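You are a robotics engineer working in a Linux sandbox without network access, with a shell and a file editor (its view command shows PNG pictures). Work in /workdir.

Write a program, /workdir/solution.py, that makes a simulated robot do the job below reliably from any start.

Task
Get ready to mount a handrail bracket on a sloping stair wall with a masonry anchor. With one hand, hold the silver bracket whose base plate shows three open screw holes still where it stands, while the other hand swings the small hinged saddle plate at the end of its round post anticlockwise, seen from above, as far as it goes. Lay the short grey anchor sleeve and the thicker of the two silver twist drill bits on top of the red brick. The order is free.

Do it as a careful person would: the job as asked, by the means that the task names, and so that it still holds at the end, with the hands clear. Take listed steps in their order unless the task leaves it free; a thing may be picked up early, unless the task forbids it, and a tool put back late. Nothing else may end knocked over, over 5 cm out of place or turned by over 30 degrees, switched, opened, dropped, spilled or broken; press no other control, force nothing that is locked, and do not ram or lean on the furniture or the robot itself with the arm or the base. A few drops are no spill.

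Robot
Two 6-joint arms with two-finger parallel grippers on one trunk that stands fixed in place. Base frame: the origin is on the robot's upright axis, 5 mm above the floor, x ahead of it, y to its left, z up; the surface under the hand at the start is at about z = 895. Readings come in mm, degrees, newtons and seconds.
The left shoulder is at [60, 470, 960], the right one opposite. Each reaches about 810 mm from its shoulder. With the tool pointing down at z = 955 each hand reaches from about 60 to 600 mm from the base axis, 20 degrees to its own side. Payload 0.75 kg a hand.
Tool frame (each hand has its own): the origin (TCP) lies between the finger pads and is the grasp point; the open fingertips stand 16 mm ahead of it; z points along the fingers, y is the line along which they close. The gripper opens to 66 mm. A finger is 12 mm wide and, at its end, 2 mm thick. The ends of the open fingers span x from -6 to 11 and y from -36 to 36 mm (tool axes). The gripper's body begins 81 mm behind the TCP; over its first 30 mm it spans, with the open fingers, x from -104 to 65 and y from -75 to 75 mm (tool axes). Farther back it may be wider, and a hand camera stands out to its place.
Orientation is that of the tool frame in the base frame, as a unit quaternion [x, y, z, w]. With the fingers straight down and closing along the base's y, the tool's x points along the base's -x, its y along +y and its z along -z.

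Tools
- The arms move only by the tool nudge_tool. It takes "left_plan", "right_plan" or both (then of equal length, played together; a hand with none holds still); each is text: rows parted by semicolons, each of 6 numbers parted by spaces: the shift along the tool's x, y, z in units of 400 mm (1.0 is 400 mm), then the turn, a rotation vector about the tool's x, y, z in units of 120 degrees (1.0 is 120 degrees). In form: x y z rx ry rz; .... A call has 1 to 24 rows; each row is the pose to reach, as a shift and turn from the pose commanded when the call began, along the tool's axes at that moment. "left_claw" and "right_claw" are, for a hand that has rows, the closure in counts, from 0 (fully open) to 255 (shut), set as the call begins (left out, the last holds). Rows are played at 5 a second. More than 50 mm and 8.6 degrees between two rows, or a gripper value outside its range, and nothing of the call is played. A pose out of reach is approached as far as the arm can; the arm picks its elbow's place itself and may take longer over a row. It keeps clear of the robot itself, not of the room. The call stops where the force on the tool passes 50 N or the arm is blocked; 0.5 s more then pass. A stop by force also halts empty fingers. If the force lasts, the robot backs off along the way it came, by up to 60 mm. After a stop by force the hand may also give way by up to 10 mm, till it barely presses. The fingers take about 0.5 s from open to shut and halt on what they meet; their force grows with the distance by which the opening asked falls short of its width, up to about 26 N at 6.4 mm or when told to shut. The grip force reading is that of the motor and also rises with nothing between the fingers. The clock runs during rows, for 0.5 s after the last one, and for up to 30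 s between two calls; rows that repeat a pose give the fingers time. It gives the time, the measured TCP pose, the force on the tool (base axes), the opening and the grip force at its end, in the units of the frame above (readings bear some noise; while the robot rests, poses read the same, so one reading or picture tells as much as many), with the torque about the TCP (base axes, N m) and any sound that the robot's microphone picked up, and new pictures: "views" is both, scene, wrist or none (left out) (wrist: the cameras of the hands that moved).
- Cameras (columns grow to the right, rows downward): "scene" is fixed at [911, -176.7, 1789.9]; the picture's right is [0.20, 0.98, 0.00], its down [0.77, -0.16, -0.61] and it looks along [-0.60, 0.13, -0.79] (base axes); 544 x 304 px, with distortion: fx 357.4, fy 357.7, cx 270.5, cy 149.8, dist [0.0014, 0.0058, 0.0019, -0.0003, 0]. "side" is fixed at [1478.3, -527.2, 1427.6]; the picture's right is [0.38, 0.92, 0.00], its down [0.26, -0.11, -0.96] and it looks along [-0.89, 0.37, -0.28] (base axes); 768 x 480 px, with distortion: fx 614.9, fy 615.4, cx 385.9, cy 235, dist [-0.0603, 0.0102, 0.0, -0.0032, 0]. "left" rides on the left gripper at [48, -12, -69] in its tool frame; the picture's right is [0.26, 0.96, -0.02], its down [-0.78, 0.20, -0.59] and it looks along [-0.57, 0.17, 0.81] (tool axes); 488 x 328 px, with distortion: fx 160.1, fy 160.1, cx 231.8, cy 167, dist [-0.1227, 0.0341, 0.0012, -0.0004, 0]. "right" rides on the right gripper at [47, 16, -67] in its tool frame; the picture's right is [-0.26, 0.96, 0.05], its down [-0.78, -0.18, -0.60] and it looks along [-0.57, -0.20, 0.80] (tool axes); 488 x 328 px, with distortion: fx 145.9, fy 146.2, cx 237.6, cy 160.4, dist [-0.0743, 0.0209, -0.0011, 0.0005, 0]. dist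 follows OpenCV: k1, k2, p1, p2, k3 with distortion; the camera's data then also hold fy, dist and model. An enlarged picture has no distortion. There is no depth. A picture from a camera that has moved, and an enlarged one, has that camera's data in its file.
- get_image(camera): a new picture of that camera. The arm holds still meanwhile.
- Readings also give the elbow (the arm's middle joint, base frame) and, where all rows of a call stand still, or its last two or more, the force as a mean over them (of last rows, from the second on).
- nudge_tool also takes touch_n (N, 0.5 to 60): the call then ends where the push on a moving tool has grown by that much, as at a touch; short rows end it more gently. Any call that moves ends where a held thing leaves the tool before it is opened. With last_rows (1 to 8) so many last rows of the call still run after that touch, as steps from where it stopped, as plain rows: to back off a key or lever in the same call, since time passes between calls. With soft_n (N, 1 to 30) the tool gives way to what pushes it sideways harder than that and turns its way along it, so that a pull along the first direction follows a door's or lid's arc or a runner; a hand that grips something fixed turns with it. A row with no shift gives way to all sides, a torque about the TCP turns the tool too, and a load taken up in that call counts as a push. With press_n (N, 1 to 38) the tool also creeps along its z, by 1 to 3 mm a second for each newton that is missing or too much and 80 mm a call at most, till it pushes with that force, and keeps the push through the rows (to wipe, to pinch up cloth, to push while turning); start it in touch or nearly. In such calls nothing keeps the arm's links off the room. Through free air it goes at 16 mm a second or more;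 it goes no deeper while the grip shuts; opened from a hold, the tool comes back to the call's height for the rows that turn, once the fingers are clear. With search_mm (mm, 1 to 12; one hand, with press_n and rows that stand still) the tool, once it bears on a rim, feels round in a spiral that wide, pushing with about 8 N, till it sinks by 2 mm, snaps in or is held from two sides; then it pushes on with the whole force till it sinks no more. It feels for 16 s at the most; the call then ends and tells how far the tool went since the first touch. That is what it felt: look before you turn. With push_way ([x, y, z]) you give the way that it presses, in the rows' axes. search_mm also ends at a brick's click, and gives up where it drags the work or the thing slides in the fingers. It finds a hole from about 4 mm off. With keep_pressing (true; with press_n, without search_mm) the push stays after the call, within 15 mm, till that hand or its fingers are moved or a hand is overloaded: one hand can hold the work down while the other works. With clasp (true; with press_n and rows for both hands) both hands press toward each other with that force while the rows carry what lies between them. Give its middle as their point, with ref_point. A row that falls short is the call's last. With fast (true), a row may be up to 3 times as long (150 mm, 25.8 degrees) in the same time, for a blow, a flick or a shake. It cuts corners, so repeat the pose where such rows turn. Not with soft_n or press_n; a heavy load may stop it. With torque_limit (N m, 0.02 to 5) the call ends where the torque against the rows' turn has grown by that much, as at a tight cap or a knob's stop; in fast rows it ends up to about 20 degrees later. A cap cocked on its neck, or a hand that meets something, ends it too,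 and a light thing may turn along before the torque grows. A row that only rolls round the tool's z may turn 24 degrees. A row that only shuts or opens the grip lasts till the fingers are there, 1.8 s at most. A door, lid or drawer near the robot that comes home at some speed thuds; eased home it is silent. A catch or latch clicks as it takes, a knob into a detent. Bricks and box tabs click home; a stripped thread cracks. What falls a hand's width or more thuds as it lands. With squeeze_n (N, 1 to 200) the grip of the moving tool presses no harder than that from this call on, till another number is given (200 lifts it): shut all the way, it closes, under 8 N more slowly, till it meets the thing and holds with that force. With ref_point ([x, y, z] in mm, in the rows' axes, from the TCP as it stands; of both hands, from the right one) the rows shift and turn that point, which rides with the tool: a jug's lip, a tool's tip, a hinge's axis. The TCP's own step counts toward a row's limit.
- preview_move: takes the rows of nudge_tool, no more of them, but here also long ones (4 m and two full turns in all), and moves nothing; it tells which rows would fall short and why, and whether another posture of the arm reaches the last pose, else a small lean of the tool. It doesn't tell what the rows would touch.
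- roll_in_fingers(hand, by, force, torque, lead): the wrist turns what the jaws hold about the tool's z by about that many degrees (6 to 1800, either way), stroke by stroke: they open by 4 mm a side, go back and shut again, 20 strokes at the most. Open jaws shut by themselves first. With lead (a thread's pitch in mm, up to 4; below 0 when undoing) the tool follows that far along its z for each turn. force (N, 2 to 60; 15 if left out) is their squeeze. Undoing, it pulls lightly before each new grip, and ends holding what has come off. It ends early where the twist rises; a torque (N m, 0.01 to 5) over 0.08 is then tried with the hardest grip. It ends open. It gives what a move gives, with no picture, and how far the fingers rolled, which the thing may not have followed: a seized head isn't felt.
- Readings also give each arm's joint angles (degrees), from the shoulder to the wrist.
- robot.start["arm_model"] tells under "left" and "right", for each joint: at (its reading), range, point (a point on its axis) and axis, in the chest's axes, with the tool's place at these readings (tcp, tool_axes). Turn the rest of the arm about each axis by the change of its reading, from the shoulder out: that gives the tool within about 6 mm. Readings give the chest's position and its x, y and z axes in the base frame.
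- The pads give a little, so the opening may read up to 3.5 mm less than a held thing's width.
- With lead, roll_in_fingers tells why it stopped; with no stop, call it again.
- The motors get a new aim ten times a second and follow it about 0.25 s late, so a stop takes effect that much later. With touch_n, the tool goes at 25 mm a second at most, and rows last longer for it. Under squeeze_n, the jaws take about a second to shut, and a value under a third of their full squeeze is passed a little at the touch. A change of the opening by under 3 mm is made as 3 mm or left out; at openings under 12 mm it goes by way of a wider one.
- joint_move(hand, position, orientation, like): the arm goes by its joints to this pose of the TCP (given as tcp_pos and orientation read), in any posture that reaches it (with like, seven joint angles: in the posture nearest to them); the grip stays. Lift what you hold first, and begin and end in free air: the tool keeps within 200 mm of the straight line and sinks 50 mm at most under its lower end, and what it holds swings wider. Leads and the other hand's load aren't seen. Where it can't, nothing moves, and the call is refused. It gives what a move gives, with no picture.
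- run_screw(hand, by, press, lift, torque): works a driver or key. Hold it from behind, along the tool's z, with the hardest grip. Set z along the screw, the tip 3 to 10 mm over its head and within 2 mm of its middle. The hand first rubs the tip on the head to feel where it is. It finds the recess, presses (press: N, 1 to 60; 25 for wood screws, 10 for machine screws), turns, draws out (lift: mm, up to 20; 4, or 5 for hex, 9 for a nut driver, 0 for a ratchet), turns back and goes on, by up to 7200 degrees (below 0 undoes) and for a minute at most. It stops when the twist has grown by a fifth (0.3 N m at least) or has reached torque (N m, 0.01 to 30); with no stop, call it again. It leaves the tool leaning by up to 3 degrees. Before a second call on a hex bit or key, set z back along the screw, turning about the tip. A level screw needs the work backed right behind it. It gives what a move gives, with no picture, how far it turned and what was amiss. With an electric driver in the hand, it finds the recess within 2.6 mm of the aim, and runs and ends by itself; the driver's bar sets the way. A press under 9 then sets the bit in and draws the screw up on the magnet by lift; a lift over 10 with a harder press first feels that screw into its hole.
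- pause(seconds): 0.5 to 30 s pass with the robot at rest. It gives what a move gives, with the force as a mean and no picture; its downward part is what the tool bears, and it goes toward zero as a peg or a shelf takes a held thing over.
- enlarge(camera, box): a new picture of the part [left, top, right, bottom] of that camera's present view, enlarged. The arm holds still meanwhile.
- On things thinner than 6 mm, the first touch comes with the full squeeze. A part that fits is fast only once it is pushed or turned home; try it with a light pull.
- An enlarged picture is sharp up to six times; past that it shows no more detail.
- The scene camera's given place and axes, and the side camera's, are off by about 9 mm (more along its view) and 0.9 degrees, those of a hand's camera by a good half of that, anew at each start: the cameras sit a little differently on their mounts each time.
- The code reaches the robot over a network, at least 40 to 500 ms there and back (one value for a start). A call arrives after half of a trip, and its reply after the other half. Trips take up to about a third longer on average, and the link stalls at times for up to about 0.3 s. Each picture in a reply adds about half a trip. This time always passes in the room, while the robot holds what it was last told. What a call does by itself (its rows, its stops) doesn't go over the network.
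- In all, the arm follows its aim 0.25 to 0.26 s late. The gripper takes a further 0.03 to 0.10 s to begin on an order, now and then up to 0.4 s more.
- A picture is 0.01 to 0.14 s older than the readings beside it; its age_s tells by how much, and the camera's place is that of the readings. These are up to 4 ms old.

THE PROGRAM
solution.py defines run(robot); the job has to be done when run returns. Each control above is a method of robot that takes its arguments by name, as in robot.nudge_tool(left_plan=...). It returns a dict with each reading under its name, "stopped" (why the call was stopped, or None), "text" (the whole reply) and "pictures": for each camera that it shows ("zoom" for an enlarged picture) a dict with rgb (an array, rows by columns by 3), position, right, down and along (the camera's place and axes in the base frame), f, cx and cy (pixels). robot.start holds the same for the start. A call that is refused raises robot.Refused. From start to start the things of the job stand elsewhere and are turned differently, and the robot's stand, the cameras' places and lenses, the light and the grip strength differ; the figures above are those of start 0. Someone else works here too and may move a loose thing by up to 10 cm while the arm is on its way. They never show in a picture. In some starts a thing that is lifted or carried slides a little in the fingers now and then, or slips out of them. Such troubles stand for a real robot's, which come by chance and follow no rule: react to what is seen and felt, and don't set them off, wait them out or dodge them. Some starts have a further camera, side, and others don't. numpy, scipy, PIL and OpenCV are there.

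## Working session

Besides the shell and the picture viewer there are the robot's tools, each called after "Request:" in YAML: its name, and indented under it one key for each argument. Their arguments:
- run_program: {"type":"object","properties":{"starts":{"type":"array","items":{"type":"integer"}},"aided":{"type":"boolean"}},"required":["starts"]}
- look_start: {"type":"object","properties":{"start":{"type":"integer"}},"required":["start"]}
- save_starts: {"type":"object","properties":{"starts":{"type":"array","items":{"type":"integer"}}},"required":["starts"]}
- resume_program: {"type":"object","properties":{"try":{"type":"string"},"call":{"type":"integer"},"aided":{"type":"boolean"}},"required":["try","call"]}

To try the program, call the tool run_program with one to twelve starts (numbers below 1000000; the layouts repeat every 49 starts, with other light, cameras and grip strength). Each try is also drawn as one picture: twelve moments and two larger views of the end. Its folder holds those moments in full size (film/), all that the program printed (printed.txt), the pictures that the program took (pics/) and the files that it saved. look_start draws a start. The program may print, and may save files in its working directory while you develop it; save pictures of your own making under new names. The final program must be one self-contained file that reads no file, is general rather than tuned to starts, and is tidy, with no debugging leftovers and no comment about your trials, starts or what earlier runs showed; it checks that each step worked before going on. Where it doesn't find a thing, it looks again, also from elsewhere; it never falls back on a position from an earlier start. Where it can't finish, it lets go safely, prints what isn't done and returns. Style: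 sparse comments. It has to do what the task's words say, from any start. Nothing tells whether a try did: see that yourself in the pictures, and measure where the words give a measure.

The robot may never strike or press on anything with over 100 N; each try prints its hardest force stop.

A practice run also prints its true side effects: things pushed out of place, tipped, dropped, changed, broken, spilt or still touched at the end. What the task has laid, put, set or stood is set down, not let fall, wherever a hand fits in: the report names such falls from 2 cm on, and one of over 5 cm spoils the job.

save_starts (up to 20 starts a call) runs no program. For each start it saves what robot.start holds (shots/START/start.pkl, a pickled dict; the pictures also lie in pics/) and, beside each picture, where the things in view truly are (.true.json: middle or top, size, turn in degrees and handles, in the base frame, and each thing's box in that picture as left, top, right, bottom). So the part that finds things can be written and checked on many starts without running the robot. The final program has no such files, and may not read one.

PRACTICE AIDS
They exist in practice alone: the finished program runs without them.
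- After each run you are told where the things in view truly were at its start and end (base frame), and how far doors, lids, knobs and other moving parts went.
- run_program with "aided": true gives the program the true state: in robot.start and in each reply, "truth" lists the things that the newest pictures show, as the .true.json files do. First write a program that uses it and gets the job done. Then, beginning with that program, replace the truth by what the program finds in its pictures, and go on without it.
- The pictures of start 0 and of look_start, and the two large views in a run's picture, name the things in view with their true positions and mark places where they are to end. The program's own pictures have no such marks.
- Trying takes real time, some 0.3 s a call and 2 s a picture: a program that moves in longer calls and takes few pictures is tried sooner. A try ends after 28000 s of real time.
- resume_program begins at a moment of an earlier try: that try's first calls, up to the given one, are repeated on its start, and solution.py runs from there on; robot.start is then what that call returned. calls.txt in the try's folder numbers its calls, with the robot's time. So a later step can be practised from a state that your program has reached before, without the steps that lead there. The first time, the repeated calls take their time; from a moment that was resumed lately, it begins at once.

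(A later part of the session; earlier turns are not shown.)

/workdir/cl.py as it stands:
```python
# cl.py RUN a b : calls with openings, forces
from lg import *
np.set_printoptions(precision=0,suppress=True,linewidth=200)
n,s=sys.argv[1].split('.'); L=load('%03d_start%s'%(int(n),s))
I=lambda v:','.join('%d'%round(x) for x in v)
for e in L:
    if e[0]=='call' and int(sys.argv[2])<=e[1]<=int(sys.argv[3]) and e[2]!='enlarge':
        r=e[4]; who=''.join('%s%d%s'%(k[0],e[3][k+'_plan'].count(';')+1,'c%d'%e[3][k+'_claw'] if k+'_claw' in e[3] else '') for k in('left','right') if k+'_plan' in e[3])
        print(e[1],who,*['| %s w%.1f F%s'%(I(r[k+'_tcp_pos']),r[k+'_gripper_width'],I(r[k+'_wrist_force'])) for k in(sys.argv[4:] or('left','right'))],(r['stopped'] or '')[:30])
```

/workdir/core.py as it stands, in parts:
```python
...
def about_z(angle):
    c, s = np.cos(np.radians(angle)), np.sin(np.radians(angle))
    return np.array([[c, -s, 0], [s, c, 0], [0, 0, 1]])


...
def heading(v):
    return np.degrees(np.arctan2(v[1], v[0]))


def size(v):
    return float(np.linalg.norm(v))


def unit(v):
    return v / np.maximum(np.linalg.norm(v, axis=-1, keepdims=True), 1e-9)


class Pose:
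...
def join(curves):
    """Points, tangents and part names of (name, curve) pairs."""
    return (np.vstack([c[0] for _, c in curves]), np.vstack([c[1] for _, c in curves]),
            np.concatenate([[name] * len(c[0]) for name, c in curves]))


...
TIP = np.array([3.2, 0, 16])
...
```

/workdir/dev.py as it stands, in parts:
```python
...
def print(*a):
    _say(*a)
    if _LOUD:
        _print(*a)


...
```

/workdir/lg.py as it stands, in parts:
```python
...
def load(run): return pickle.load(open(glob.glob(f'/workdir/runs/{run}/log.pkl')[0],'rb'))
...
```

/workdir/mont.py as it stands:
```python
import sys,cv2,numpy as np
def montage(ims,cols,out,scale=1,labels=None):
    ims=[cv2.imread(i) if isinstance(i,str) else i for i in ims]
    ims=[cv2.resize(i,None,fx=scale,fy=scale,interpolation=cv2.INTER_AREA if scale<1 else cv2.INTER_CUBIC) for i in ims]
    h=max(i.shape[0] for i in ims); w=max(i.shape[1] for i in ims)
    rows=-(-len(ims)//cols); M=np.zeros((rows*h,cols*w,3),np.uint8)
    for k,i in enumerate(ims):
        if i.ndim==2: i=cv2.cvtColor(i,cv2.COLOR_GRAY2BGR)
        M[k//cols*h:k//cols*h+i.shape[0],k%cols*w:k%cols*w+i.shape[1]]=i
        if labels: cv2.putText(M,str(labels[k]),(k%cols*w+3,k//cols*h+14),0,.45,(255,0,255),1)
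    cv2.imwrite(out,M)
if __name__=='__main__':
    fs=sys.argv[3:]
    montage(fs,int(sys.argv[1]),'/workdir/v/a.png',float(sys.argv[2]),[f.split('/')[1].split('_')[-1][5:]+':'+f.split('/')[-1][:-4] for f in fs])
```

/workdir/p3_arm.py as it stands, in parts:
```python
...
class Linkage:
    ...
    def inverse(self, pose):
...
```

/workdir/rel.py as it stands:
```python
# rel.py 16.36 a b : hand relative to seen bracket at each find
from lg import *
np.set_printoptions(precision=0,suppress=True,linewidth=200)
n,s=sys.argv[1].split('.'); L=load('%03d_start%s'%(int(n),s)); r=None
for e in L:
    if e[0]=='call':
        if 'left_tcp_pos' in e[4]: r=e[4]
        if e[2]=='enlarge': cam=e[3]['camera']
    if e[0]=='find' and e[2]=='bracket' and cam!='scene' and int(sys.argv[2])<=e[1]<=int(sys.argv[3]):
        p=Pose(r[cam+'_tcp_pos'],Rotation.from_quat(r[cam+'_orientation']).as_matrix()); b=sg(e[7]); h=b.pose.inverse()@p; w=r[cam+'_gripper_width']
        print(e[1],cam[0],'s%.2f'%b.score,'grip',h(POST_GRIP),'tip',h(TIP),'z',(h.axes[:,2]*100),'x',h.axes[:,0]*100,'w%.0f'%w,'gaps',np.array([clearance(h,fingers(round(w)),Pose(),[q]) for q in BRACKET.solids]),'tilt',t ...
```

View /workdir/v/a.png

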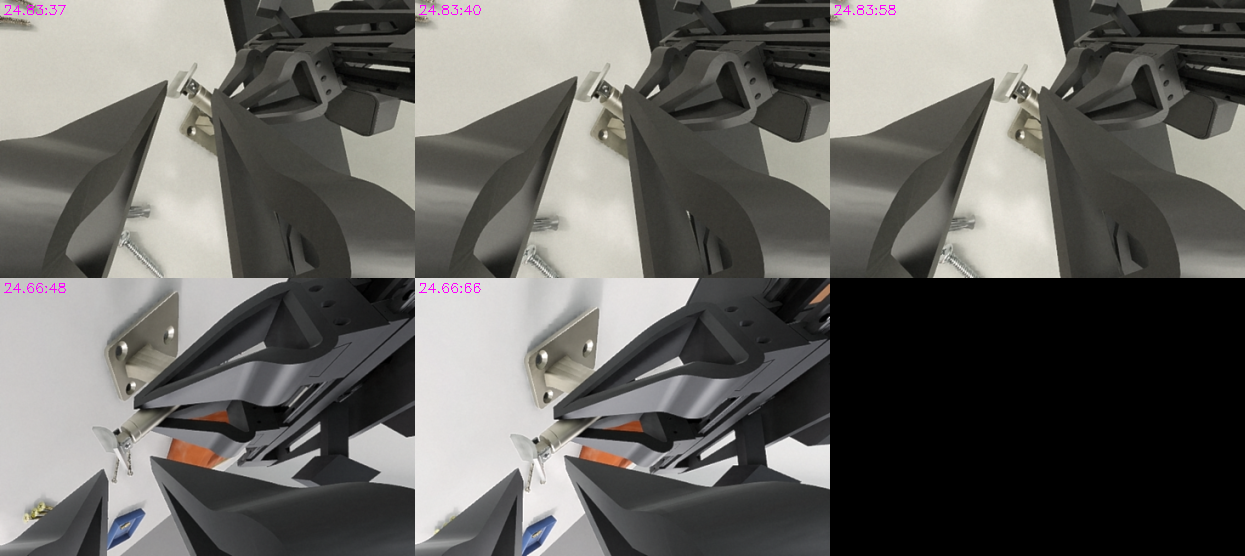

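```bash
cd /workdir && cat trace.py tr.py only_saddle.py; python3 cl.py 24.83 41 50; python3 cl.py 24.83 76 82;  python3 cl.py 24.66 52 56 right; python3 rel.py 24.66 48 82 | cut -c1-100;  python3 rel.py 24.83 22 40 | cut -c1-100; python3 - <<'E'
from lg import *
for s in(50,52,55,60,66,67,83,85):
    L=load('024_start%d'%s); print(s,[(e[4][k+'_gripper_width'],e[4][k+'_grip_force']) for e in L if e[0]=='call' for k in('left','right') if e[3].get(k+'_claw')==255][:3])
E
```

```text
_play = Cell.play


def _traced(self, aims, **options):
    _play(self, aims, **options)
    s = _T.get('bracket saddle')
    if s and any(size(a.pose.place - s['pivot']) < 62 for a in aims) and (options or min(a.opening for a in self.arms) < 7 or len(next(iter(aims.values()))) > 1):
        u = self.scene.project(np.array(s['pivot'], float)).astype(int)
        r = _SPY._r.enlarge(camera='scene', box=[int(v) for v in (u[0] - 30, max(u[1] - 20, 0), u[0] + 40, u[1] + 40)])
        _T.update({t['name']: t for t in r.get('truth') or []})
        _LOG.append(('trace', _SPY.n, _T['bare handrail bracket'], _T['bracket saddle'], [a.opening for a in self.arms]))


Cell.play = _traced
# tr.py '017*' : true bracket motion per call: plate shift x,y | yaw, roll, pitch | angle
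from lg import *
for d in sorted(glob.glob('runs/'+sys.argv[1])):
    run=d.split('/')[-1]; p0=None; out=[]; last=None
    for e in load(run):
        if e[0]!='trace': continue
        b,s=e[2:4]; z=unit(np.array(s['axis'])); x=about_z(b['yaw']+90)[:,0]; x=unit(x-z*(x@z)); A=np.column_stack([x,np.cross(z,x),z])
        p0=p0 or Pose(b['centre'],A); r=turn_of(p0.axes.T@A); c=np.r_[p0.local(np.array(b['centre'])),r[2],r[0],r[1],s['now']]
        w=tuple(o<20 for o in e[4])
        if last is None or np.abs(c-last[0]).max()>2.4 or w!=last[1]:
            out.append('%d%s%d,%d,%d y%d r%d p%d a%d'%(e[1],':' if not any(w) else '=' if all(w) else '-',*np.round(c))); last=c,w
    print(run[4:],'|'.join(out[1:]))


def _work(self):
    for arm in self.cell.arms:
        arm.calibrate()
    self.clear_away()
    self.attempt(BRACKET)
    return []
Job.work = _work
41 l1 | 439,119,981 w28.1 F24,-9,1 | 374,147,969 w15.1 F1,6,5 
42 l1 | 438,117,979 w28.1 F23,-11,1 | 374,147,969 w15.1 F2,6,4 
43 l1 | 437,118,979 w28.1 F23,-11,0 | 374,147,969 w15.1 F1,7,5 
44 l1 | 437,118,979 w28.1 F-2,1,-8 | 374,147,969 w15.1 F2,6,5 
45 l1 | 439,118,981 w28.1 F-2,2,-7 | 374,147,969 w15.1 F1,7,4 
46 l2c255 | 441,119,982 w3.6 F-3,5,-2 | 373,148,969 w15.1 F-3,-8,4 
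47 l3 | 443,122,985 w0.0 F2,0,0 | 373,148,969 w15.1 F1,2,2 stopped in row 3 (left hand): 
48 l2c147 | 443,122,985 w28.1 F0,0,0 | 373,147,969 w15.1 F1,3,0 
49 l4 | 449,133,998 w28.1 F-2,-1,-9 | 373,147,969 w15.1 F1,3,0 
50 l1c85 | 449,133,998 w43.9 F-5,2,-2 | 373,147,969 w15.1 F1,3,0 
76 l2c255 | 438,118,977 w4.4 F0,4,4 | 370,149,970 w14.8 F-3,-5,0 
77 l3 | 438,123,975 w4.7 F24,-8,1 | 370,149,969 w14.8 F-3,-4,1 
78 l3 | 437,124,977 w4.4 F22,-6,1 | 369,149,970 w13.8 F-1,2,2 
79 l3 | 434,122,978 w3.4 F21,-7,1 | 368,150,969 w13.0 F-3,-7,-1 
80 l3 | 432,123,981 w0.0 F0,-1,0 | 369,148,968 w12.7 F2,2,0 stopped in row 3 (left hand): 
81 l2c147 | 432,123,981 w28.1 F-1,0,0 | 369,148,968 w12.7 F2,3,0 
82 l4 | 433,134,996 w28.1 F-1,-1,-9 | 369,148,968 w12.7 F2,3,1 
52 r1 | 457,-25,992 w28.0 F2,0,6 
53 r1 | 457,-26,989 w28.0 F2,2,6 
54 r1 | 456,-26,988 w28.0 F-11,-13,-4 
55 r2c255 | 456,-25,989 w10.9 F-4,-4,1 
56 r2c147 | 456,-25,989 w27.7 F2,1,1 
48 r s0.61 grip [ 80. -17. 108.] tip [ 75. -11.  98.] z [-37.  48. -80.] x [-28. -88. -40.] w28 gaps
51 r s0.60 grip [74. -7. 89.] tip [69. -1. 79.] z [-38.  44. -81.] x [-28. -89. -36.] w28 gaps [ 9. 
59 r s0.54 grip [ 74. -17. 116.] tip [ 70. -11. 105.] z [-30.  48. -82.] x [-24. -87. -42.] w44 gaps
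63 r s0.65 grip [77.  0. 92.] tip [71.  5. 82.] z [-46.  37. -81.] x [-21. -93. -31.] w28 gaps [11. 
66 r s0.60 grip [ 78. -14.  97.] tip [73. -8. 87.] z [-42.  44. -80.] x [-22. -90. -38.] w28 gaps [2
76 r s0.59 grip [ 75.  -8. 102.] tip [70. -3. 91.] z [-37.  40. -84.] x [-17. -92. -36.] w44 gaps [2
79 r s0.59 grip [ 76.  -7. 102.] tip [71. -2. 91.] z [-40.  40. -82.] x [-20. -92. -35.] w28 gaps [2
82 r s0.63 grip [ 76. -10.  94.] tip [70. -5. 84.] z [-42.  44. -79.] x [-21. -90. -39.] w28 gaps [1
22 r s0.73 grip [25. -0. 65.] tip [28. 11. 58.] z [ 22.  84. -50.] x [ 98. -19.  11.] w66 gaps [24. 
30 l s0.61 grip [ 44.  52. 147.] tip [ 45.  43. 138.] z [  8. -74. -67.] x [ 54. -53.  65.] w66 gaps
33 l s0.67 grip [ 65.  29. 114.] tip [ 66.  19. 106.] z [  3. -75. -66.] x [ 52. -55.  65.] w44 gaps
37 l s0.68 grip [ 67.  22. 100.] tip [67. 13. 92.] z [  4. -75. -66.] x [ 53. -54.  65.] w28 gaps [1
40 l s0.70 grip [67. 16. 92.] tip [68.  6. 84.] z [  5. -75. -66.] x [ 53. -54.  66.] w28 gaps [ 9. 
50 [(14.9, 22.3), (2.2, 31.0), (1.9, 29.8)]
52 [(15.4, 21.2), (1.3, 33.2), (6.7, 27.6)]
55 [(15.2, 25.9), (2.0, 27.6), (6.6, 24.1)]
60 [(13.0, 24.0), (1.8, 30.6), (6.5, 25.1)]
66 [(14.8, 25.9), (10.9, 26.2), (10.6, 25.8)]
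67 [(15.2, 22.9), (2.2, 23.0), (6.4, 23.1)]
83 [(15.1, 22.2), (3.6, 26.0), (4.4, 25.2)]
85 [(13.2, 22.6), (3.6, 29.5), (6.4, 28.0)]
```

```bash
cd /workdir
grep -n -A28 'def twist' p4_edge.txt | head -60; python3 - <<'E'
from lg import *
for r in('011_start6','011_start2','011_start18'):
    L=load(r); on=0; o=[]; T={}
    for e in L:
        if e[0]!='call': continue
        T.update({t['name']:t for t in e[4].get('truth') or []})
        if e[3].get('right_claw')==255: on=1; o.append('\n ')
        elif 'right_claw' in e[3]: on=0
        if on and e[2]=='nudge_tool' and e[1]<130:
            R=e[4]; P=Pose(R['right_tcp_pos'],Rotation.from_quat(R['right_orientation']).as_matrix()); s=T['bracket saddle']; B=Pose(s['pivot'],about_z(T['bare handrail bracket']['yaw']+90)); h=B.inverse()@P
            o.append('%d w%.1f j%.0f a%.0f'%(e[1],R['right_gripper_width'],heading(h.axes[:,1])%180,s['now'])+(' tip%s z%s'%(h(TIP).round(),h.axes[:,2].round(2)) if 'right_claw' in e[3] else ''))
    print(r,' | '.join(o))
E
```

```text
52:def twists(arm, bracket, angles, hindrance):
53-    """Grips across the saddle, in its own frame: from edge to edge or, when tilted, from corner to corner."""
54-    for facing, lean, tilt, askew in product((1, -1), range(-15, 61, 15), range(-48, 49, 12), (-10, 0, 10, 20)):
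55-        spot = np.array([7.5, 0, np.clip(14.8 - 13.3 * np.tan(np.radians(abs(tilt))), 0, 8)])
56-        twist = Pose.putting(SADDLE_GRIP, spot, attitude(90 + 90 * facing - askew, facing * lean, tilt))
57-        first, last = (bracket @ BRACKET.saddle(angle) @ twist for angle in angles)
58-        cost = 3 * max(arm.linkage.strain(p) for p in (backed(first, 45, 25), first, last, backed(last, 32, 10)))
59-        if cost < np.inf:
60-            cost += (facing < 0) * 0.7 + (askew / 12) ** 2 + (tilt / 50) ** 2 + ((lean - 25) / 50) ** 2
61-            cost += crowding(lowest(BRACKET.saddle(0) @ twist), 15, 50)
62-            yield cost + max(hindrance(pose, FULL_OPENING) for pose in (first, last)), twist
63-
64-
65-def plan_swing(arms, bracket, hindrance):
66-    """Holder, hold, turner and twist."""
67-    def between(choice):
68-        _, hold, _, twist = choice
69-        return max(crowding(clearance(hold, hand_solids(16), BRACKET.saddle(angle) @ twist, hand_solids(FULL_OPENING)), 15, 45)
70-                   for angle in angles)
71-
72-    angles = bracket.angle, BRACKET.stop + OVERTURN
73-    options = [(a + b, (holder, hold, turner, twist)) for holder, turner in (arms, arms[::-1]) for (a, hold), (b, twist)
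74-               in product(holds(holder, bracket.pose, hindrance), twists(turner, bracket.pose, angles, hindrance))]
75-    return chosen(options, between, 'it is not within reach of both hands')
76-
77-
78-@lru_cache(maxsize=None)
79-def pinch(course, lean, tilt):
80-    """The hand on a rod that lies along the course at the origin, its fingertips down on the surface."""
011_start6 
  | 59 w26.8 j91 a-0 tip[ 4.  0. -4.] z[-0.48  0.28 -0.83] | 60 w26.3 j98 a0 | 62 w25.4 j107 a-0 | 64 w24.3 j114 a-0 | 66 w0.0 j127 a-0 | 67 w0.0 j135 a-0 | 68 w0.0 j135 a-0 | 69 w0.0 j135 a-0 | 70 w0.0 j135 a-0 | 71 w0.0 j135 a-0 | 
  | 
  | 
  | 
  | 
  | 
 
011_start2 
  | 44 w32.4 j91 a0 tip[ 5.  7. -3.] z[-0.7   0.3  -0.65] | 45 w31.2 j98 a0 | 47 w2.4 j142 a-23 | 48 w0.0 j62 a-40 | 49 w0.0 j61 a-40 | 50 w0.0 j61 a-40 | 51 w0.0 j61 a-40 | 52 w0.0 j61 a-40 | 
  | 100 w25.6 j53 a-40 tip[ 4.  4. -1.] z[-0.54  0.39 -0.75] | 101 w25.6 j60 a-33 | 103 w25.6 j68 a-26 | 105 w25.6 j75 a-19 | 107 w7.0 j12 a-7 | 108 w2.2 j177 a-4 | 109 w2.2 j177 a-4 | 110 w2.2 j177 a-4 | 111 w2.2 j177 a-4 | 
 
011_start18 
  | 43 w26.9 j88 a-0 tip[-4.  6.  1.] z[-0.72  0.25 -0.65] | 44 w26.6 j96 a5 | 46 w26.6 j104 a12 | 48 w26.3 j111 a17 | 50 w2.2 j136 a-40 | 51 w0.0 j104 a-40 | 52 w0.0 j111 a-40 | 53 w0.0 j111 a-40 | 54 w0.0 j111 a-40 | 55 w0.0 j111 a-40 | 56 w0.0 j111 a-40 | 
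  | 95 w35.3 j52 a-40 tip[-9.  1. -2.] z[-0.82  0.18 -0.54] | 96 w35.3 j60 a-33 | 98 w35.3 j66 a-26 | 100 w35.3 j73 a-19 | 102 w14.8 j103 a-40 | 103 w0.0 j43 a-21 | 104 w0.0 j37 a-23 | 105 w0.0 j37 a-23 | 106 w0.0 j37 a-23 | 107 w0.0 j37 a-23 | 108 w0.0 j37 a-23
```

```bash
cd /workdir && cat > st.py <<'E'
# st.py 24.83 [a b]: per clasp: hand in true hinge frame, widths during the stroke
from lg import *
n,s=sys.argv[1].split('.'); L=load('%03d_start%s'%(int(n),s)); a,b=[int(v) for v in sys.argv[2:4]] or (0,9999); T={}; on=None; o=''
I=lambda v:','.join('%d'%round(x) for x in v)
for e in L:
    if e[0]!='call': continue
    T.update({t['name']:t for t in e[4].get('truth') or []})
    if not a<=e[1]<=b or e[2]!='nudge_tool' or 'bracket saddle' not in T: continue
    R=e[4]; s=T['bracket saddle']; z=unit(np.array(s['axis'])); x=about_z(T['bare handrail bracket']['yaw']+90)[:,0]; x=unit(x-z*(x@z)); B=Pose(s['pivot'],np.column_stack([x,np.cross(z,x),z]))
    for k in('left','right'):
        if k+'_plan' not in e[3]: continue
        h=B.inverse()@Pose(R[k+'_tcp_pos'],Rotation.from_quat(R[k+'_orientation']).as_matrix())
        if e[3].get(k+'_claw')==255 and size(h.place)<60: on=k; o+='\n%d %s tip %s z %s g%.0f:'%(e[1],k[0],I(h(TIP)),I(100*h.axes[:,2]),R[k+'_grip_force'])
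        elif k+'_claw' in e[3] and on==k: on=None
        if on==k: o+=' w%.1f j%.0f a%.0f |'%(R[k+'_gripper_width'],(heading(h.axes[:,1])+45)%180-45,s['now'])
print(o.strip())
E
python3 st.py 24.83; python3 st.py 24.60; python3 st.py 24.85; python3 st.py 24.55; python3 st.py 13.6 || ls runs | grep start6$
```

```text
46 l tip 10,8,14 z 4,-76,-65 g26: w3.6 j23 a0 | w0.0 j32 a0 |
60 l tip 8,8,12 z -1,-79,-62 g25: w4.4 j19 a0 | w4.7 j20 a0 | w4.7 j26 a0 | w0.0 j44 a0 |
76 l tip 9,6,12 z -5,-80,-60 g25: w4.4 j16 a0 | w4.7 j18 a0 | w4.4 j19 a0 | w3.4 j20 a0 | w0.0 j32 a0 |
95 l tip 8,7,9 z -6,-84,-54 g25: w3.6 j16 a0 | w2.9 j24 a0 | w0.0 j36 a0 |
153 l tip 8,15,18 z 9,-77,-63 g12: w0.0 j24 a0 |
169 l tip 9,9,13 z 0,-78,-62 g27: w3.9 j21 a0 | w2.1 j29 a0 | w0.0 j40 a0 |
188 l tip 9,6,13 z 3,-81,-58 g24: w4.7 j22 a1 | w0.0 j32 a1 |
204 l tip 10,8,13 z 6,-77,-63 g25: w4.2 j25 a1 | w0.0 j36 a1 |
238 r tip -51,19,3 z 41,82,-41 g22: w15.1 j97 a1 | w15.1 j97 a1 |
255 l tip 9,6,12 z -14,-72,-68 g33: w3.4 j11 a1 | w3.4 j18 a6 | w3.4 j24 a12 | w3.4 j31 a19 |
273 l tip 9,7,14 z -9,-66,-75 g33: w1.6 j24 a19 | w1.8 j29 a19 | w0.0 j38 a19 |
290 l tip 8,5,13 z -9,-66,-74 g33: w1.8 j24 a19 | w2.3 j31 a23 | w2.1 j40 a25 | w0.0 j49 a25 |
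305 l tip 7,6,12 z -6,-66,-75 g33: w1.8 j26 a25 | w2.3 j33 a28 | w2.3 j43 a37 | w1.8 j46 a40 | w1.8 j48 a40 |
59 l tip 4,5,2 z -15,-65,-75 g31: w1.8 j25 a22 | w1.8 j33 a30 | w1.8 j42 a38 | w2.2 j46 a40 |
27 r tip -42,11,0 z 0,92,-40 g23: w13.2 j86 a0 | w13.2 j86 a0 |
46 l tip 9,4,7 z 15,-83,-54 g30: w3.6 j25 a8 | w2.8 j32 a24 | w2.8 j40 a32 | w2.8 j48 a40 |
30 l tip -25,3,0 z 76,-1,-65 g26: w15.2 j91 a-0 | w15.2 j91 a-0 |
45 r tip 6,1,3 z -41,28,-87 g28: w2.0 j0 a-1 | w1.8 j9 a8 | w1.8 j19 a17 | w1.8 j28 a26 | w1.8 j38 a36 | w2.2 j45 a40 |
34 l tip -26,6,-7 z 71,17,-68 g23: w14.8 j91 a0 |
46 r tip 7,-2,5 z -44,30,-85 g29: w1.8 j2 a0 | w2.0 j5 a0 | w2.0 j11 a6 | w2.0 j17 a13 | w2.0 j24 a20 | w2.0 j31 a26 | w2.2 j37 a32 | w2.2 j45 a39 |
```

```bash
cd /workdir && wc -l p*.py dev.py && cat p5_job.py
```

```text
  166 p1_geo.py
  565 p2_see.py
  321 p3_arm.py
  142 p4_plan.py
  315 p5_job.py
    9 pk.py
   93 dev.py
 1611 total
# The job

class Job:
    bench = [(x, y) for y in (0, 240, -240, 480, -480) for x in (400, 560)]
    attempts = 6

    def __init__(self, robot):
        self.cell = Cell(robot)
        self.troubles = (Trouble, robot.Refused)
        self.table = 895.0
        self.known = {}
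        self.swung = False
        self.left_at, self.laid = {}, {}
        self.goes, self.failures = Counter(), []

    # Looking

    def obstacles(self, but):
        return [(seen.pose, shape.solids) for shape, seen in self.known.items() if shape.bulky and shape is not but]

    def scan(self, camera, shape, centre, reach, height, axes=np.eye(3)):
        """The thing within reach of a place, however it is turned, or None."""
        blockers = [(pose, solids, 3) for pose, solids in self.obstacles(shape) if camera is self.cell and shape.bulky]
        view = camera.view(around(centre + shape.middle, reach + shape.radius, shape.middle[2]), shape.detail, blockers)
        seen = view and shape.find(view, Sighting(Pose(centre, axes)), reach, 180, height)
        return replace(seen, pose=seen.pose.level()) if seen and shape.confirms(view, seen) else None

    def spots(self, near):
        return sorted((np.array([x, y, self.table]) for x, y in self.bench), key=lambda spot: size((spot - near)[:2]))

    def hover(self, arm, centre):
        """Aim a hand's camera at a part of the bench from high above it, if the arm reaches."""
        self.park(self.cell.other(arm))
        for lean in range(0, -50, -6):
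            axes = attitude(heading(arm.linkage.shoulder - centre), lean)
            gaze = axes @ about_y(-16) @ Z
            pose = Pose.putting(LENS, centre + gaze * (self.table + 350 - centre[2]) / gaze[2], axes)
            if arm.linkage.strain(pose) < 1:
                self.travel(arm, pose)
                return True
        return False

    def calibrate(self):
        """Fingertips do not show against dark things, so move on until they do."""
        for arm in [arm for arm in self.cell.arms if not arm.calibrate()]:
            for spot in self.spots(arm.linkage.shoulder / 2):
                with suppress(*self.troubles):
                    if self.hover(arm, spot) and arm.calibrate():
                        break

    def look_out(self, shape, centre):
        arm = min(self.cell.arms, key=lambda one: size(one.linkage.shoulder - centre))
        return self.scan(arm, shape, centre, 160, 8) if self.hover(arm, centre) else None

    def survey(self, shape, overview=True):
        """Find a thing on the bench with the scene camera, else from one lookout after another."""
        if shape.bulky:
            spots = self.spots(400 * X)
            areas = [(np.array([500, y, self.table]), 270, 1) for y in (50, -450, 550)]
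        else:
            likely = [self.known[BRICK].pose.place - 140 * X] + ([self.left_at[shape]] if shape in self.left_at else [])
            likely = [np.r_[place[:2], self.table] for place in likely]
            spots = likely + self.spots(likely[-1])
            areas = [(place, 130, 8) for place in likely]
        overviews = (self.scan(self.cell, shape, *area) for area in areas if overview)
        for seen in chain(overviews, (self.look_out(shape, spot) for spot in spots)):
            if seen and not seen.on_red:
                self.known[shape] = seen
                return seen
        raise Hopeless(f'the {shape.name} is nowhere in sight')

    def sight(self, arm, shape, guess, reach):
        """The thing as this hand's camera sees it, within reach of the guess."""
        view = arm.view(around(guess.pose(shape.middle), shape.radius + reach + 15, shape.middle[2] + 8), shape.detail)
        seen = view and shape.find(view, guess, reach, 4 + reach / 3, min(3 + reach / 5, 10))
        if not seen or seen.score < shape.least_score:
            raise Trouble(f'the {arm.side} hand does not see the {shape.name} where it was')
        return seen

    def align_scene(self, bracket):
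        """Make the scene camera and the table's height agree with what a hand has seen from close by."""
        seen = self.scan(self.cell, BRACKET, bracket.place, 70, 1)
        if seen:
            self.cell.scene_error = self.cell.scene_error + bracket.place - seen.pose.place
        self.table = bracket.place[2]
        self.known[BRACKET] = Sighting(bracket, seen.angle if seen else BRACKET.stop)

    # Moving

    def hindrance(self, shape):
        """The cost of a hand's pose at this thing: for being near others, and for having failed before."""
        def cost(pose, opening):
            gaps = [clearance(pose, hand_solids(opening), *obstacle) for obstacle in self.obstacles(shape)]
            repeats = sum(size(turn_of(pose.axes @ axes.T)) < 14 for thing, axes in self.failures if thing is shape)
            return 0.7 * repeats + 8 * sum(crowding(gap, -8, 24) for gap in gaps)
        return cost

    def travel(self, arm, goal, height=210):
        """Go over the clutter to a pose above the work."""
        for level in (height, 170, 130, 0):
            aloft = [pose.moved(max(self.table + min(level, height) - pose(TIP)[2], 0) * Z) for pose in (arm.pose, goal)]
            way = [arm.linkage.eased(pose) for pose in aloft + [goal]]
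            if all(arm.path(a, b, 25) is not None for a, b in zip([arm.pose] + way, way)):
                for pose in way:
                    if not arm.near(pose, TIP, 10):
                        arm.go(pose, aloft=True)
                return
        raise Trouble(f'the {arm.side} arm finds no way to its goal')

    def park(self, arm):
        way = np.array([190, -0.3 * arm.linkage.shoulder[1], 0])
        place = (arm.linkage.shoulder + way) * [1, 1, 0] + (self.table + 300) * Z
        goal = Pose.putting(TIP, place, attitude(heading(-way), 0))
        if size(arm.pose(TIP) - place) > 40:
            try:
                self.travel(arm, goal)
            except self.troubles:
                arm.swing_to(goal)

    def withdraw(self, arm):
        """Let go, back off from the work and park."""
        with suppress(*self.troubles):
            arm.release()
            if arm.pose(TIP)[2] < self.table + 100:
                arm.lift(8)
                arm.go(backed(arm.pose, 32, 3), 10)
        with suppress(*self.troubles):
            self.park(arm)
            if arm.opening < FULL_OPENING - 1:
                arm.grip(FULL_OPENING)

    def clear_away(self):
        for arm in self.cell.arms:
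            self.withdraw(arm)

    def close_in(self, arm, shape, seen, hand, stages):
        """Approach a pose on a thing, looking again at each stage."""
        for back, rise, reach in stages:
            arm.settle(backed(seen.pose @ hand, back, rise), tolerance=1 + (back + rise) / 12)
            seen = self.sight(arm, shape, seen, reach)
        return seen

    # The saddle

    def swing_saddle(self, overview):
        self.survey(BRICK)
        bracket = self.survey(BRACKET, overview)
        holder, hold, turner, twist = plan_swing(self.cell.arms, bracket, self.hindrance(BRACKET))
        self.park(turner)
        self.travel(holder, backed(bracket.pose @ hold, 50, 45))
        seen = self.sight(holder, BRACKET, bracket, 65)
        seen = self.close_in(holder, BRACKET, seen, hold, [(34, 16, 15), (12, 2, 8), (0, 0, 6)])
        holder.settle(seen.pose @ hold, POST_GRIP, 0.8)
        holder.clasp(Load(7, 19, FULL_OPENING))
        holder.bear_down()
        home, seen = holder.pose, replace(seen, pose=seen.pose.level())
        try:
            self.turn_saddle(holder, turner, twist, seen)
        finally:
            self.withdraw(turner)
            holder.settle(home, POST_GRIP, 2.5)
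        self.withdraw(holder)
        self.align_scene(seen.pose)
        if self.known[BRACKET].angle < BRACKET.stop - 12:
            raise Trouble('the saddle has not stayed at its stop')
        self.swung = True

    def turn_saddle(self, holder, turner, twist, seen):
        """Turn past the stop by the give of pads and wrists, and again by more if a stiff hinge lags."""
        held = Bracket(seen.pose.inverse() @ holder.pose)
        self.travel(turner, backed(seen.pose @ twist.at(seen.angle), 45, 25))
        seen = self.sight(turner, held, seen, 35)
        turner.grip(RIM_OPENING + 16, 1)
        seen = self.close_in(turner, held, seen, twist.at(seen.angle), [(24, 12, 15)])
        overturns = [OVERTURN + more for more in (0, 6, 10, 14)]
        while seen.angle < BRACKET.stop - 2.5:
            if not overturns:
                raise Trouble('the saddle is short of its stop')
            holder.check_hold()
            turner.grip(RIM_OPENING, 1)
            hand, swing = twist.at(seen.angle), BRACKET.stop + overturns.pop(0) - max(seen.angle, twist.first)
            seen = self.close_in(turner, held, seen, hand, [(13, 6, 10), (5, 2, 6)])
            turner.settle(seen.pose @ hand, TIP, 0.8)
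            with suppress(Trouble):
                self.stroke(holder, turner, seen.pose @ BRACKET.saddle(0), swing)
            turner.release()
            turner.go(backed(turner.pose, 16, 9), 10)
            turner.grip(RIM_OPENING + 16, 1)
            seen = self.sight(turner, held, replace(seen, angle=BRACKET.stop), 15)

    @staticmethod
    def stroke(holder, turner, hinge, swing):
        """Pinch the rim and turn it about the hinge, giving way where the holder is pushed aside."""
        home = holder.pose(POST_GRIP)
        turner.clasp(Load(0.6, 10, RIM_OPENING))
        hand = hinge.inverse() @ turner.pose
        poses = [hinge @ Pose(axes=about_z(angle)) @ hand for angle in np.linspace(0, swing, int(swing / 10) + 2)]
        for before, after in zip(poses, poses[1:]):
            turner.go(after.moved(0.75 * (turner.pose(TIP) - before(TIP)) + 0.7 * (home - holder.pose(POST_GRIP))))

    # The rods

    def check_laid(self, rod):
        top = self.survey(BRICK).pose(BRICK.height * Z)
        seen = self.scan(self.cell, rod, top, 100, 8)
        if not (seen and seen.on_red) and size(self.left_at[rod] - top) < BRICK.radius:
            seen = self.look_out(rod, top)
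        if seen and seen.on_red:
            self.laid[rod] = seen.pose

    def lay(self, rod, overview):
        brick = self.survey(BRICK)
        place = self.survey(rod, overview)
        taken = [(brick.pose.inverse() @ pose, other.solids) for other, pose in self.laid.items()]
        arm, lean, hand = plan_pick(self.cell.arms, rod, place.pose, brick.pose, self.hindrance(rod), taken)
        self.park(self.cell.other(arm))
        self.pick(arm, rod, place, hand)
        source = arm.pose
        try:
            arm.lift(20)
            self.carry(arm, rod, lean, hand, brick, taken)
        finally:
            if arm.holds:
                self.travel(arm, source.moved(40 * Z), BRICK.height + 35)
                arm.set_down(source)
            self.left_at[rod] = arm.pose(TIP)

    def pick(self, arm, rod, place, hand):
        """A wrong guess of the bench's height shifts the rod along the line of sight, so feel for it and look again."""
        self.travel(arm, backed(place.pose @ hand, 60, 40))
        seen = self.sight(arm, rod, place, 50)
        hand = hand.moved(seen.roomiest * X)
        arm.grip(42, 1)
        seen = self.close_in(arm, rod, seen, hand, [(20, 38, 15), (0, 36, 8)])
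        for _ in range(3):
            rise = self.straddle(arm, rod, seen.pose @ hand)
            if abs(rise) < 3.5:
                break
            seen = replace(seen, pose=seen.pose.moved(rise * Z))
            arm.lift(22)
            arm.grip(42, 1)
            seen = self.sight(arm, rod, seen, 15)
            arm.settle(backed(seen.pose @ hand, 0, 25), tolerance=4)
        else:
            raise Trouble('the fingertips do not come down on the bench')
        # Tilted jaws leave the bench as they shut.
        arm.grip(rod.width + 4.5, 1)
        arm.touch_down(arm.pose)
        arm.clasp(Load(rod.width - 4, rod.width + 3, rod.width + 5))

    @staticmethod
    def straddle(arm, rod, goal):
        """Set the fingertips down on both sides of a rod; gives how much higher the bench is than thought."""
        arm.grip(rod.width + 10, 1)
        arm.touch_down(goal)
        return (arm.pose(TIP) - goal(TIP))[2] - arm.opening / 2 * abs(goal.axes[2, 1])

    def carry(self, arm, rod, lean, grip, brick, taken):
        for _ in range(3):
            _, hand = plan_laying(arm, rod, lean, brick.pose, taken)
            if hand is None:
                break
            self.travel(arm, backed(brick.pose @ hand, 0, 38), BRICK.height + 38)
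            arm.check_hold()
            afar = self.scan(self.cell, BRICK, brick.pose.place, 115, 1, brick.pose.axes)
            if afar and size(afar.pose(hand.place) - brick.pose(hand.place)) > 15:
                brick = afar
                continue
            rods = [(arm.pose @ grip.inverse(), rod.solids, 7)] + [(brick.pose @ pose, solids, 12) for pose, solids in taken]
            near = BRICK.adjusted(arm.view(around(brick.pose(BRICK.middle), BRICK.radius, 40), BRICK.detail, rods), brick)
            if afar or near.score > BRICK.least_score:
                return arm.set_down((near if near.score > BRICK.least_score else brick).pose @ hand)
            break
        raise Trouble(f'the {arm.side} hand does not get to the brick')

    # The whole

    def attempt(self, shape):
        self.goes[shape] += 1
        overview = self.goes[shape] % 3 > 0
        try:
            if shape is BRACKET:
                self.swing_saddle(overview)
            else:
                self.lay(shape, overview)
        except self.troubles as trouble:
            print(f'{shape.name}: {trouble}')
            self.failures += [(shape, arm.pose.axes) for arm in self.cell.arms]
            self.goes[shape] += 2 * isinstance(trouble, Hopeless)
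        self.clear_away()

    def undone(self):
        self.laid = {}
        for rod in self.left_at:
            with suppress(*self.troubles):
                self.check_laid(rod)
            self.clear_away()
        return [BRACKET] * (not self.swung) + [rod for rod in (BIT, SLEEVE) if rod not in self.laid]

    def work(self):
        """Do what can be done; gives the things that are left."""
        self.calibrate()
        self.clear_away()
        while True:
            undone = self.undone()
            hopeful = [shape for shape in undone if self.goes[shape] < self.attempts]
            if not hopeful:
                return undone
            self.attempt(hopeful[0])


def run(robot):
    for shape in Job(robot).work():
        print('Not done:', 'the saddle is not at its stop' if shape is BRACKET else f'the {shape.name} is not on the brick')
```

```bash
cd /workdir && cat p4_plan.py
```

```text
# Plans: hand poses in the frame of the thing that they work on

POST_GRIP = np.array([3.0, 0, 3])
RIM, RIM_OPENING = np.array([6.1, 0, 8.6]), 28
OVERTURN = 8.0


def attitude(course, lean, tilt=0.0):
    """Fingers down and camera ahead, leant forward, tilted sideways and set on a course."""
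    return about_z(course) @ turn(tilt * X) @ about_y(-lean) @ DOWN


def backed(pose, distance, rise=0.0):
    return pose.moved(rise * Z - distance * pose.axes[:, 2])


def crowding(gap, least, ample):
    return np.inf if gap < least else 2 * max(0.0, (ample - gap) / (ample - least)) ** 2


def lowest(pose):
    return pose(skin_of(HAND_BODY))[:, 2].min()


def cheapest(options, further):
    """The (cost, choice) option that is cheapest with its further cost added, which is slow to reckon."""
    lead = np.inf, None
    for cost, choice in sorted(options, key=lambda option: option[0]):
        if cost >= lead[0]:
            break
        lead = min(lead, (cost + further(choice), choice), key=lambda option: option[0])
    return lead


def chosen(options, further, excuse):
    _, choice = cheapest(options, further)
    if choice is None:
        raise Hopeless(excuse)
    return choice


def holds(arm, bracket, hindrance):
    """Grips on the post, far enough ahead of the upright that no fingertip pries at it."""
    for facing, lean, tilt in product((1, -1), range(-12, 61, 12), range(-66, 67, 6)):
        spot = BRACKET.pivot * Z + (11 + 10 / np.cos(np.radians(lean)) + abs(tilt) / 20) * X
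        hold = Pose.putting(POST_GRIP, spot, attitude(90 - 90 * facing, facing * lean, tilt))
        pose = bracket @ hold
        cost = 3 * arm.linkage.strain(backed(pose, 50, 45), backed(pose, 30, 20), pose)
        if cost < np.inf:
            cost += (min(facing * lean, 0) / 28) ** 2 + (tilt / 45) ** 2 + ((lean - 40) / 50) ** 2 + crowding(lowest(hold), 15, 50)
            yield cost + hindrance(pose, FULL_OPENING), hold


@dataclass
class Twist:
    """A pinch on the faces of the saddle's upper rim. Shutting the jaws brings the saddle round to the first angle."""
    pinch: Pose
    first: float

    def at(self, angle):
        return BRACKET.saddle(max(angle, self.first)) @ self.pinch

    def sweep(self, count):
        return [self.at(angle) for angle in np.linspace(self.first, BRACKET.stop + OVERTURN, count)]


def twists(arm, bracket, hindrance):
    for facing, lean, tilt, ahead in product((1, -1), range(-35, 66, 10), (22, 28, 34, 40), (0, 12, 24)):
        axes = attitude(90 * facing, lean, facing * tilt)
        twist = Twist(Pose.putting(TIP, RIM + 5 * abs(axes[1, 2]) * about_y(30)[:, 2], axes), bracket.angle + ahead)
        poses = [bracket.pose @ pose for pose in twist.sweep(5)]
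        cost = 3 * arm.linkage.strain(backed(poses[0], 45, 25), *poses, backed(poses[-1], 32, 10))
        if cost < np.inf and twist.first <= max(bracket.angle, BRACKET.stop):
            cost += ((tilt - 28) / 8) ** 2 + ((lean - 20) / 50) ** 2 + ahead / 24 + crowding(lowest(twist.at(0)), 15, 50)
            yield cost + max(hindrance(pose, RIM_OPENING) for pose in poses[::4]), twist


def plan_swing(arms, bracket, hindrance):
    """Holder, hold, turner and twist."""
    def between(choice):
        _, hold, _, twist = choice
        cost = 0
        for pose in twist.sweep(2):
            cost += crowding(clearance(hold, HAND_BODY, pose, HAND_BODY), 15, 45)
            cost += crowding(clearance(hold, hand_solids(16), pose, hand_solids(RIM_OPENING)), 6, 16) if cost < np.inf else 0
        return cost

    options = [(a + b, (holder, hold, turner, twist)) for holder, turner in (arms, arms[::-1]) for (a, hold), (b, twist)
               in product(holds(holder, bracket.pose, hindrance), twists(turner, bracket, hindrance))]
    return chosen(options, between, 'it is not within reach of both hands')


@lru_cache(maxsize=None)
def pinch(course, lean, tilt):
    """The hand on a rod that lies along the course at the origin, its fingertips down on the surface."""
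    axes = attitude(course, lean, tilt)
    return Pose.putting(TIP, 5 * abs(axes[2, 0]) * Z, axes)


def plan_laying(arm, rod, lean, brick, taken):
    """The cost of laying a rod on the brick, clear of the rods on it, and the hand's pose for that."""
    def hand_at(x, y, course, tilt):
        return pinch(course, lean, tilt).moved([x, y, BRICK.height])

    def further(choice):
        hand = hand_at(*choice)
        cost = 3 * arm.linkage.strain((brick @ hand).moved(20 * Z))
        if cost < np.inf:
            spot = Pose((*choice[:2], BRICK.height), about_z(choice[2]))
            for other in taken:
                cost += crowding(clearance(spot, rod.solids, *other), 12, 33)
                cost += crowding(clearance(hand, fingers(18), *other), 5, 18)
        return cost

    options = []
    for x, y, course, tilt in product(range(-60, 61, 15), range(-27, 28, 9), range(0, 360, 20), range(-48, 49, 12)):
        ends = np.abs([x, y]) + rod.radius * np.abs(about_z(course)[:2, 0])
        overhang = max(0, *(ends - [92, 45]))
        rolled = y + 18 * ramp(abs(tilt), 30, 48) * np.sign(tilt) * about_z(course)[1, 1]
        options.append((size([(abs(x) - 20) / 32, rolled / 13, tilt / 24, overhang / 12]) ** 2, (x, y, course, tilt)))
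    cost, choice = cheapest(options, further)
    return cost, choice and hand_at(*choice)


def plan_pick(arms, rod, place, brick, hindrance, taken):
    """Arm, lean and pinch; the lean has to suit the laying too, since the rod must come down level."""
    @lru_cache(maxsize=None)
    def laying(arm, lean):
        return plan_laying(arm, rod, lean, brick, taken)[0]

    def further(choice):
        arm, lean, hand = choice
        return hindrance(place @ hand, rod.width + 10) + laying(arm, lean)

    options = []
    for arm, course, lean, tilt in product(arms, (0, 180), range(-36, 37, 6), range(-25, 26, 5)):
        hand = pinch(course, lean, tilt)
        cost = 3 * arm.linkage.strain(backed(place @ hand, 0, 36), place @ hand)
        options.append((cost + ((lean - 10) / 30) ** 2 + (tilt / 6) ** 2 + crowding(lowest(hand), 14, 30), (arm, lean, hand)))
    return chosen(options, further, f'no hand can take the {rod.name} to the brick')
```

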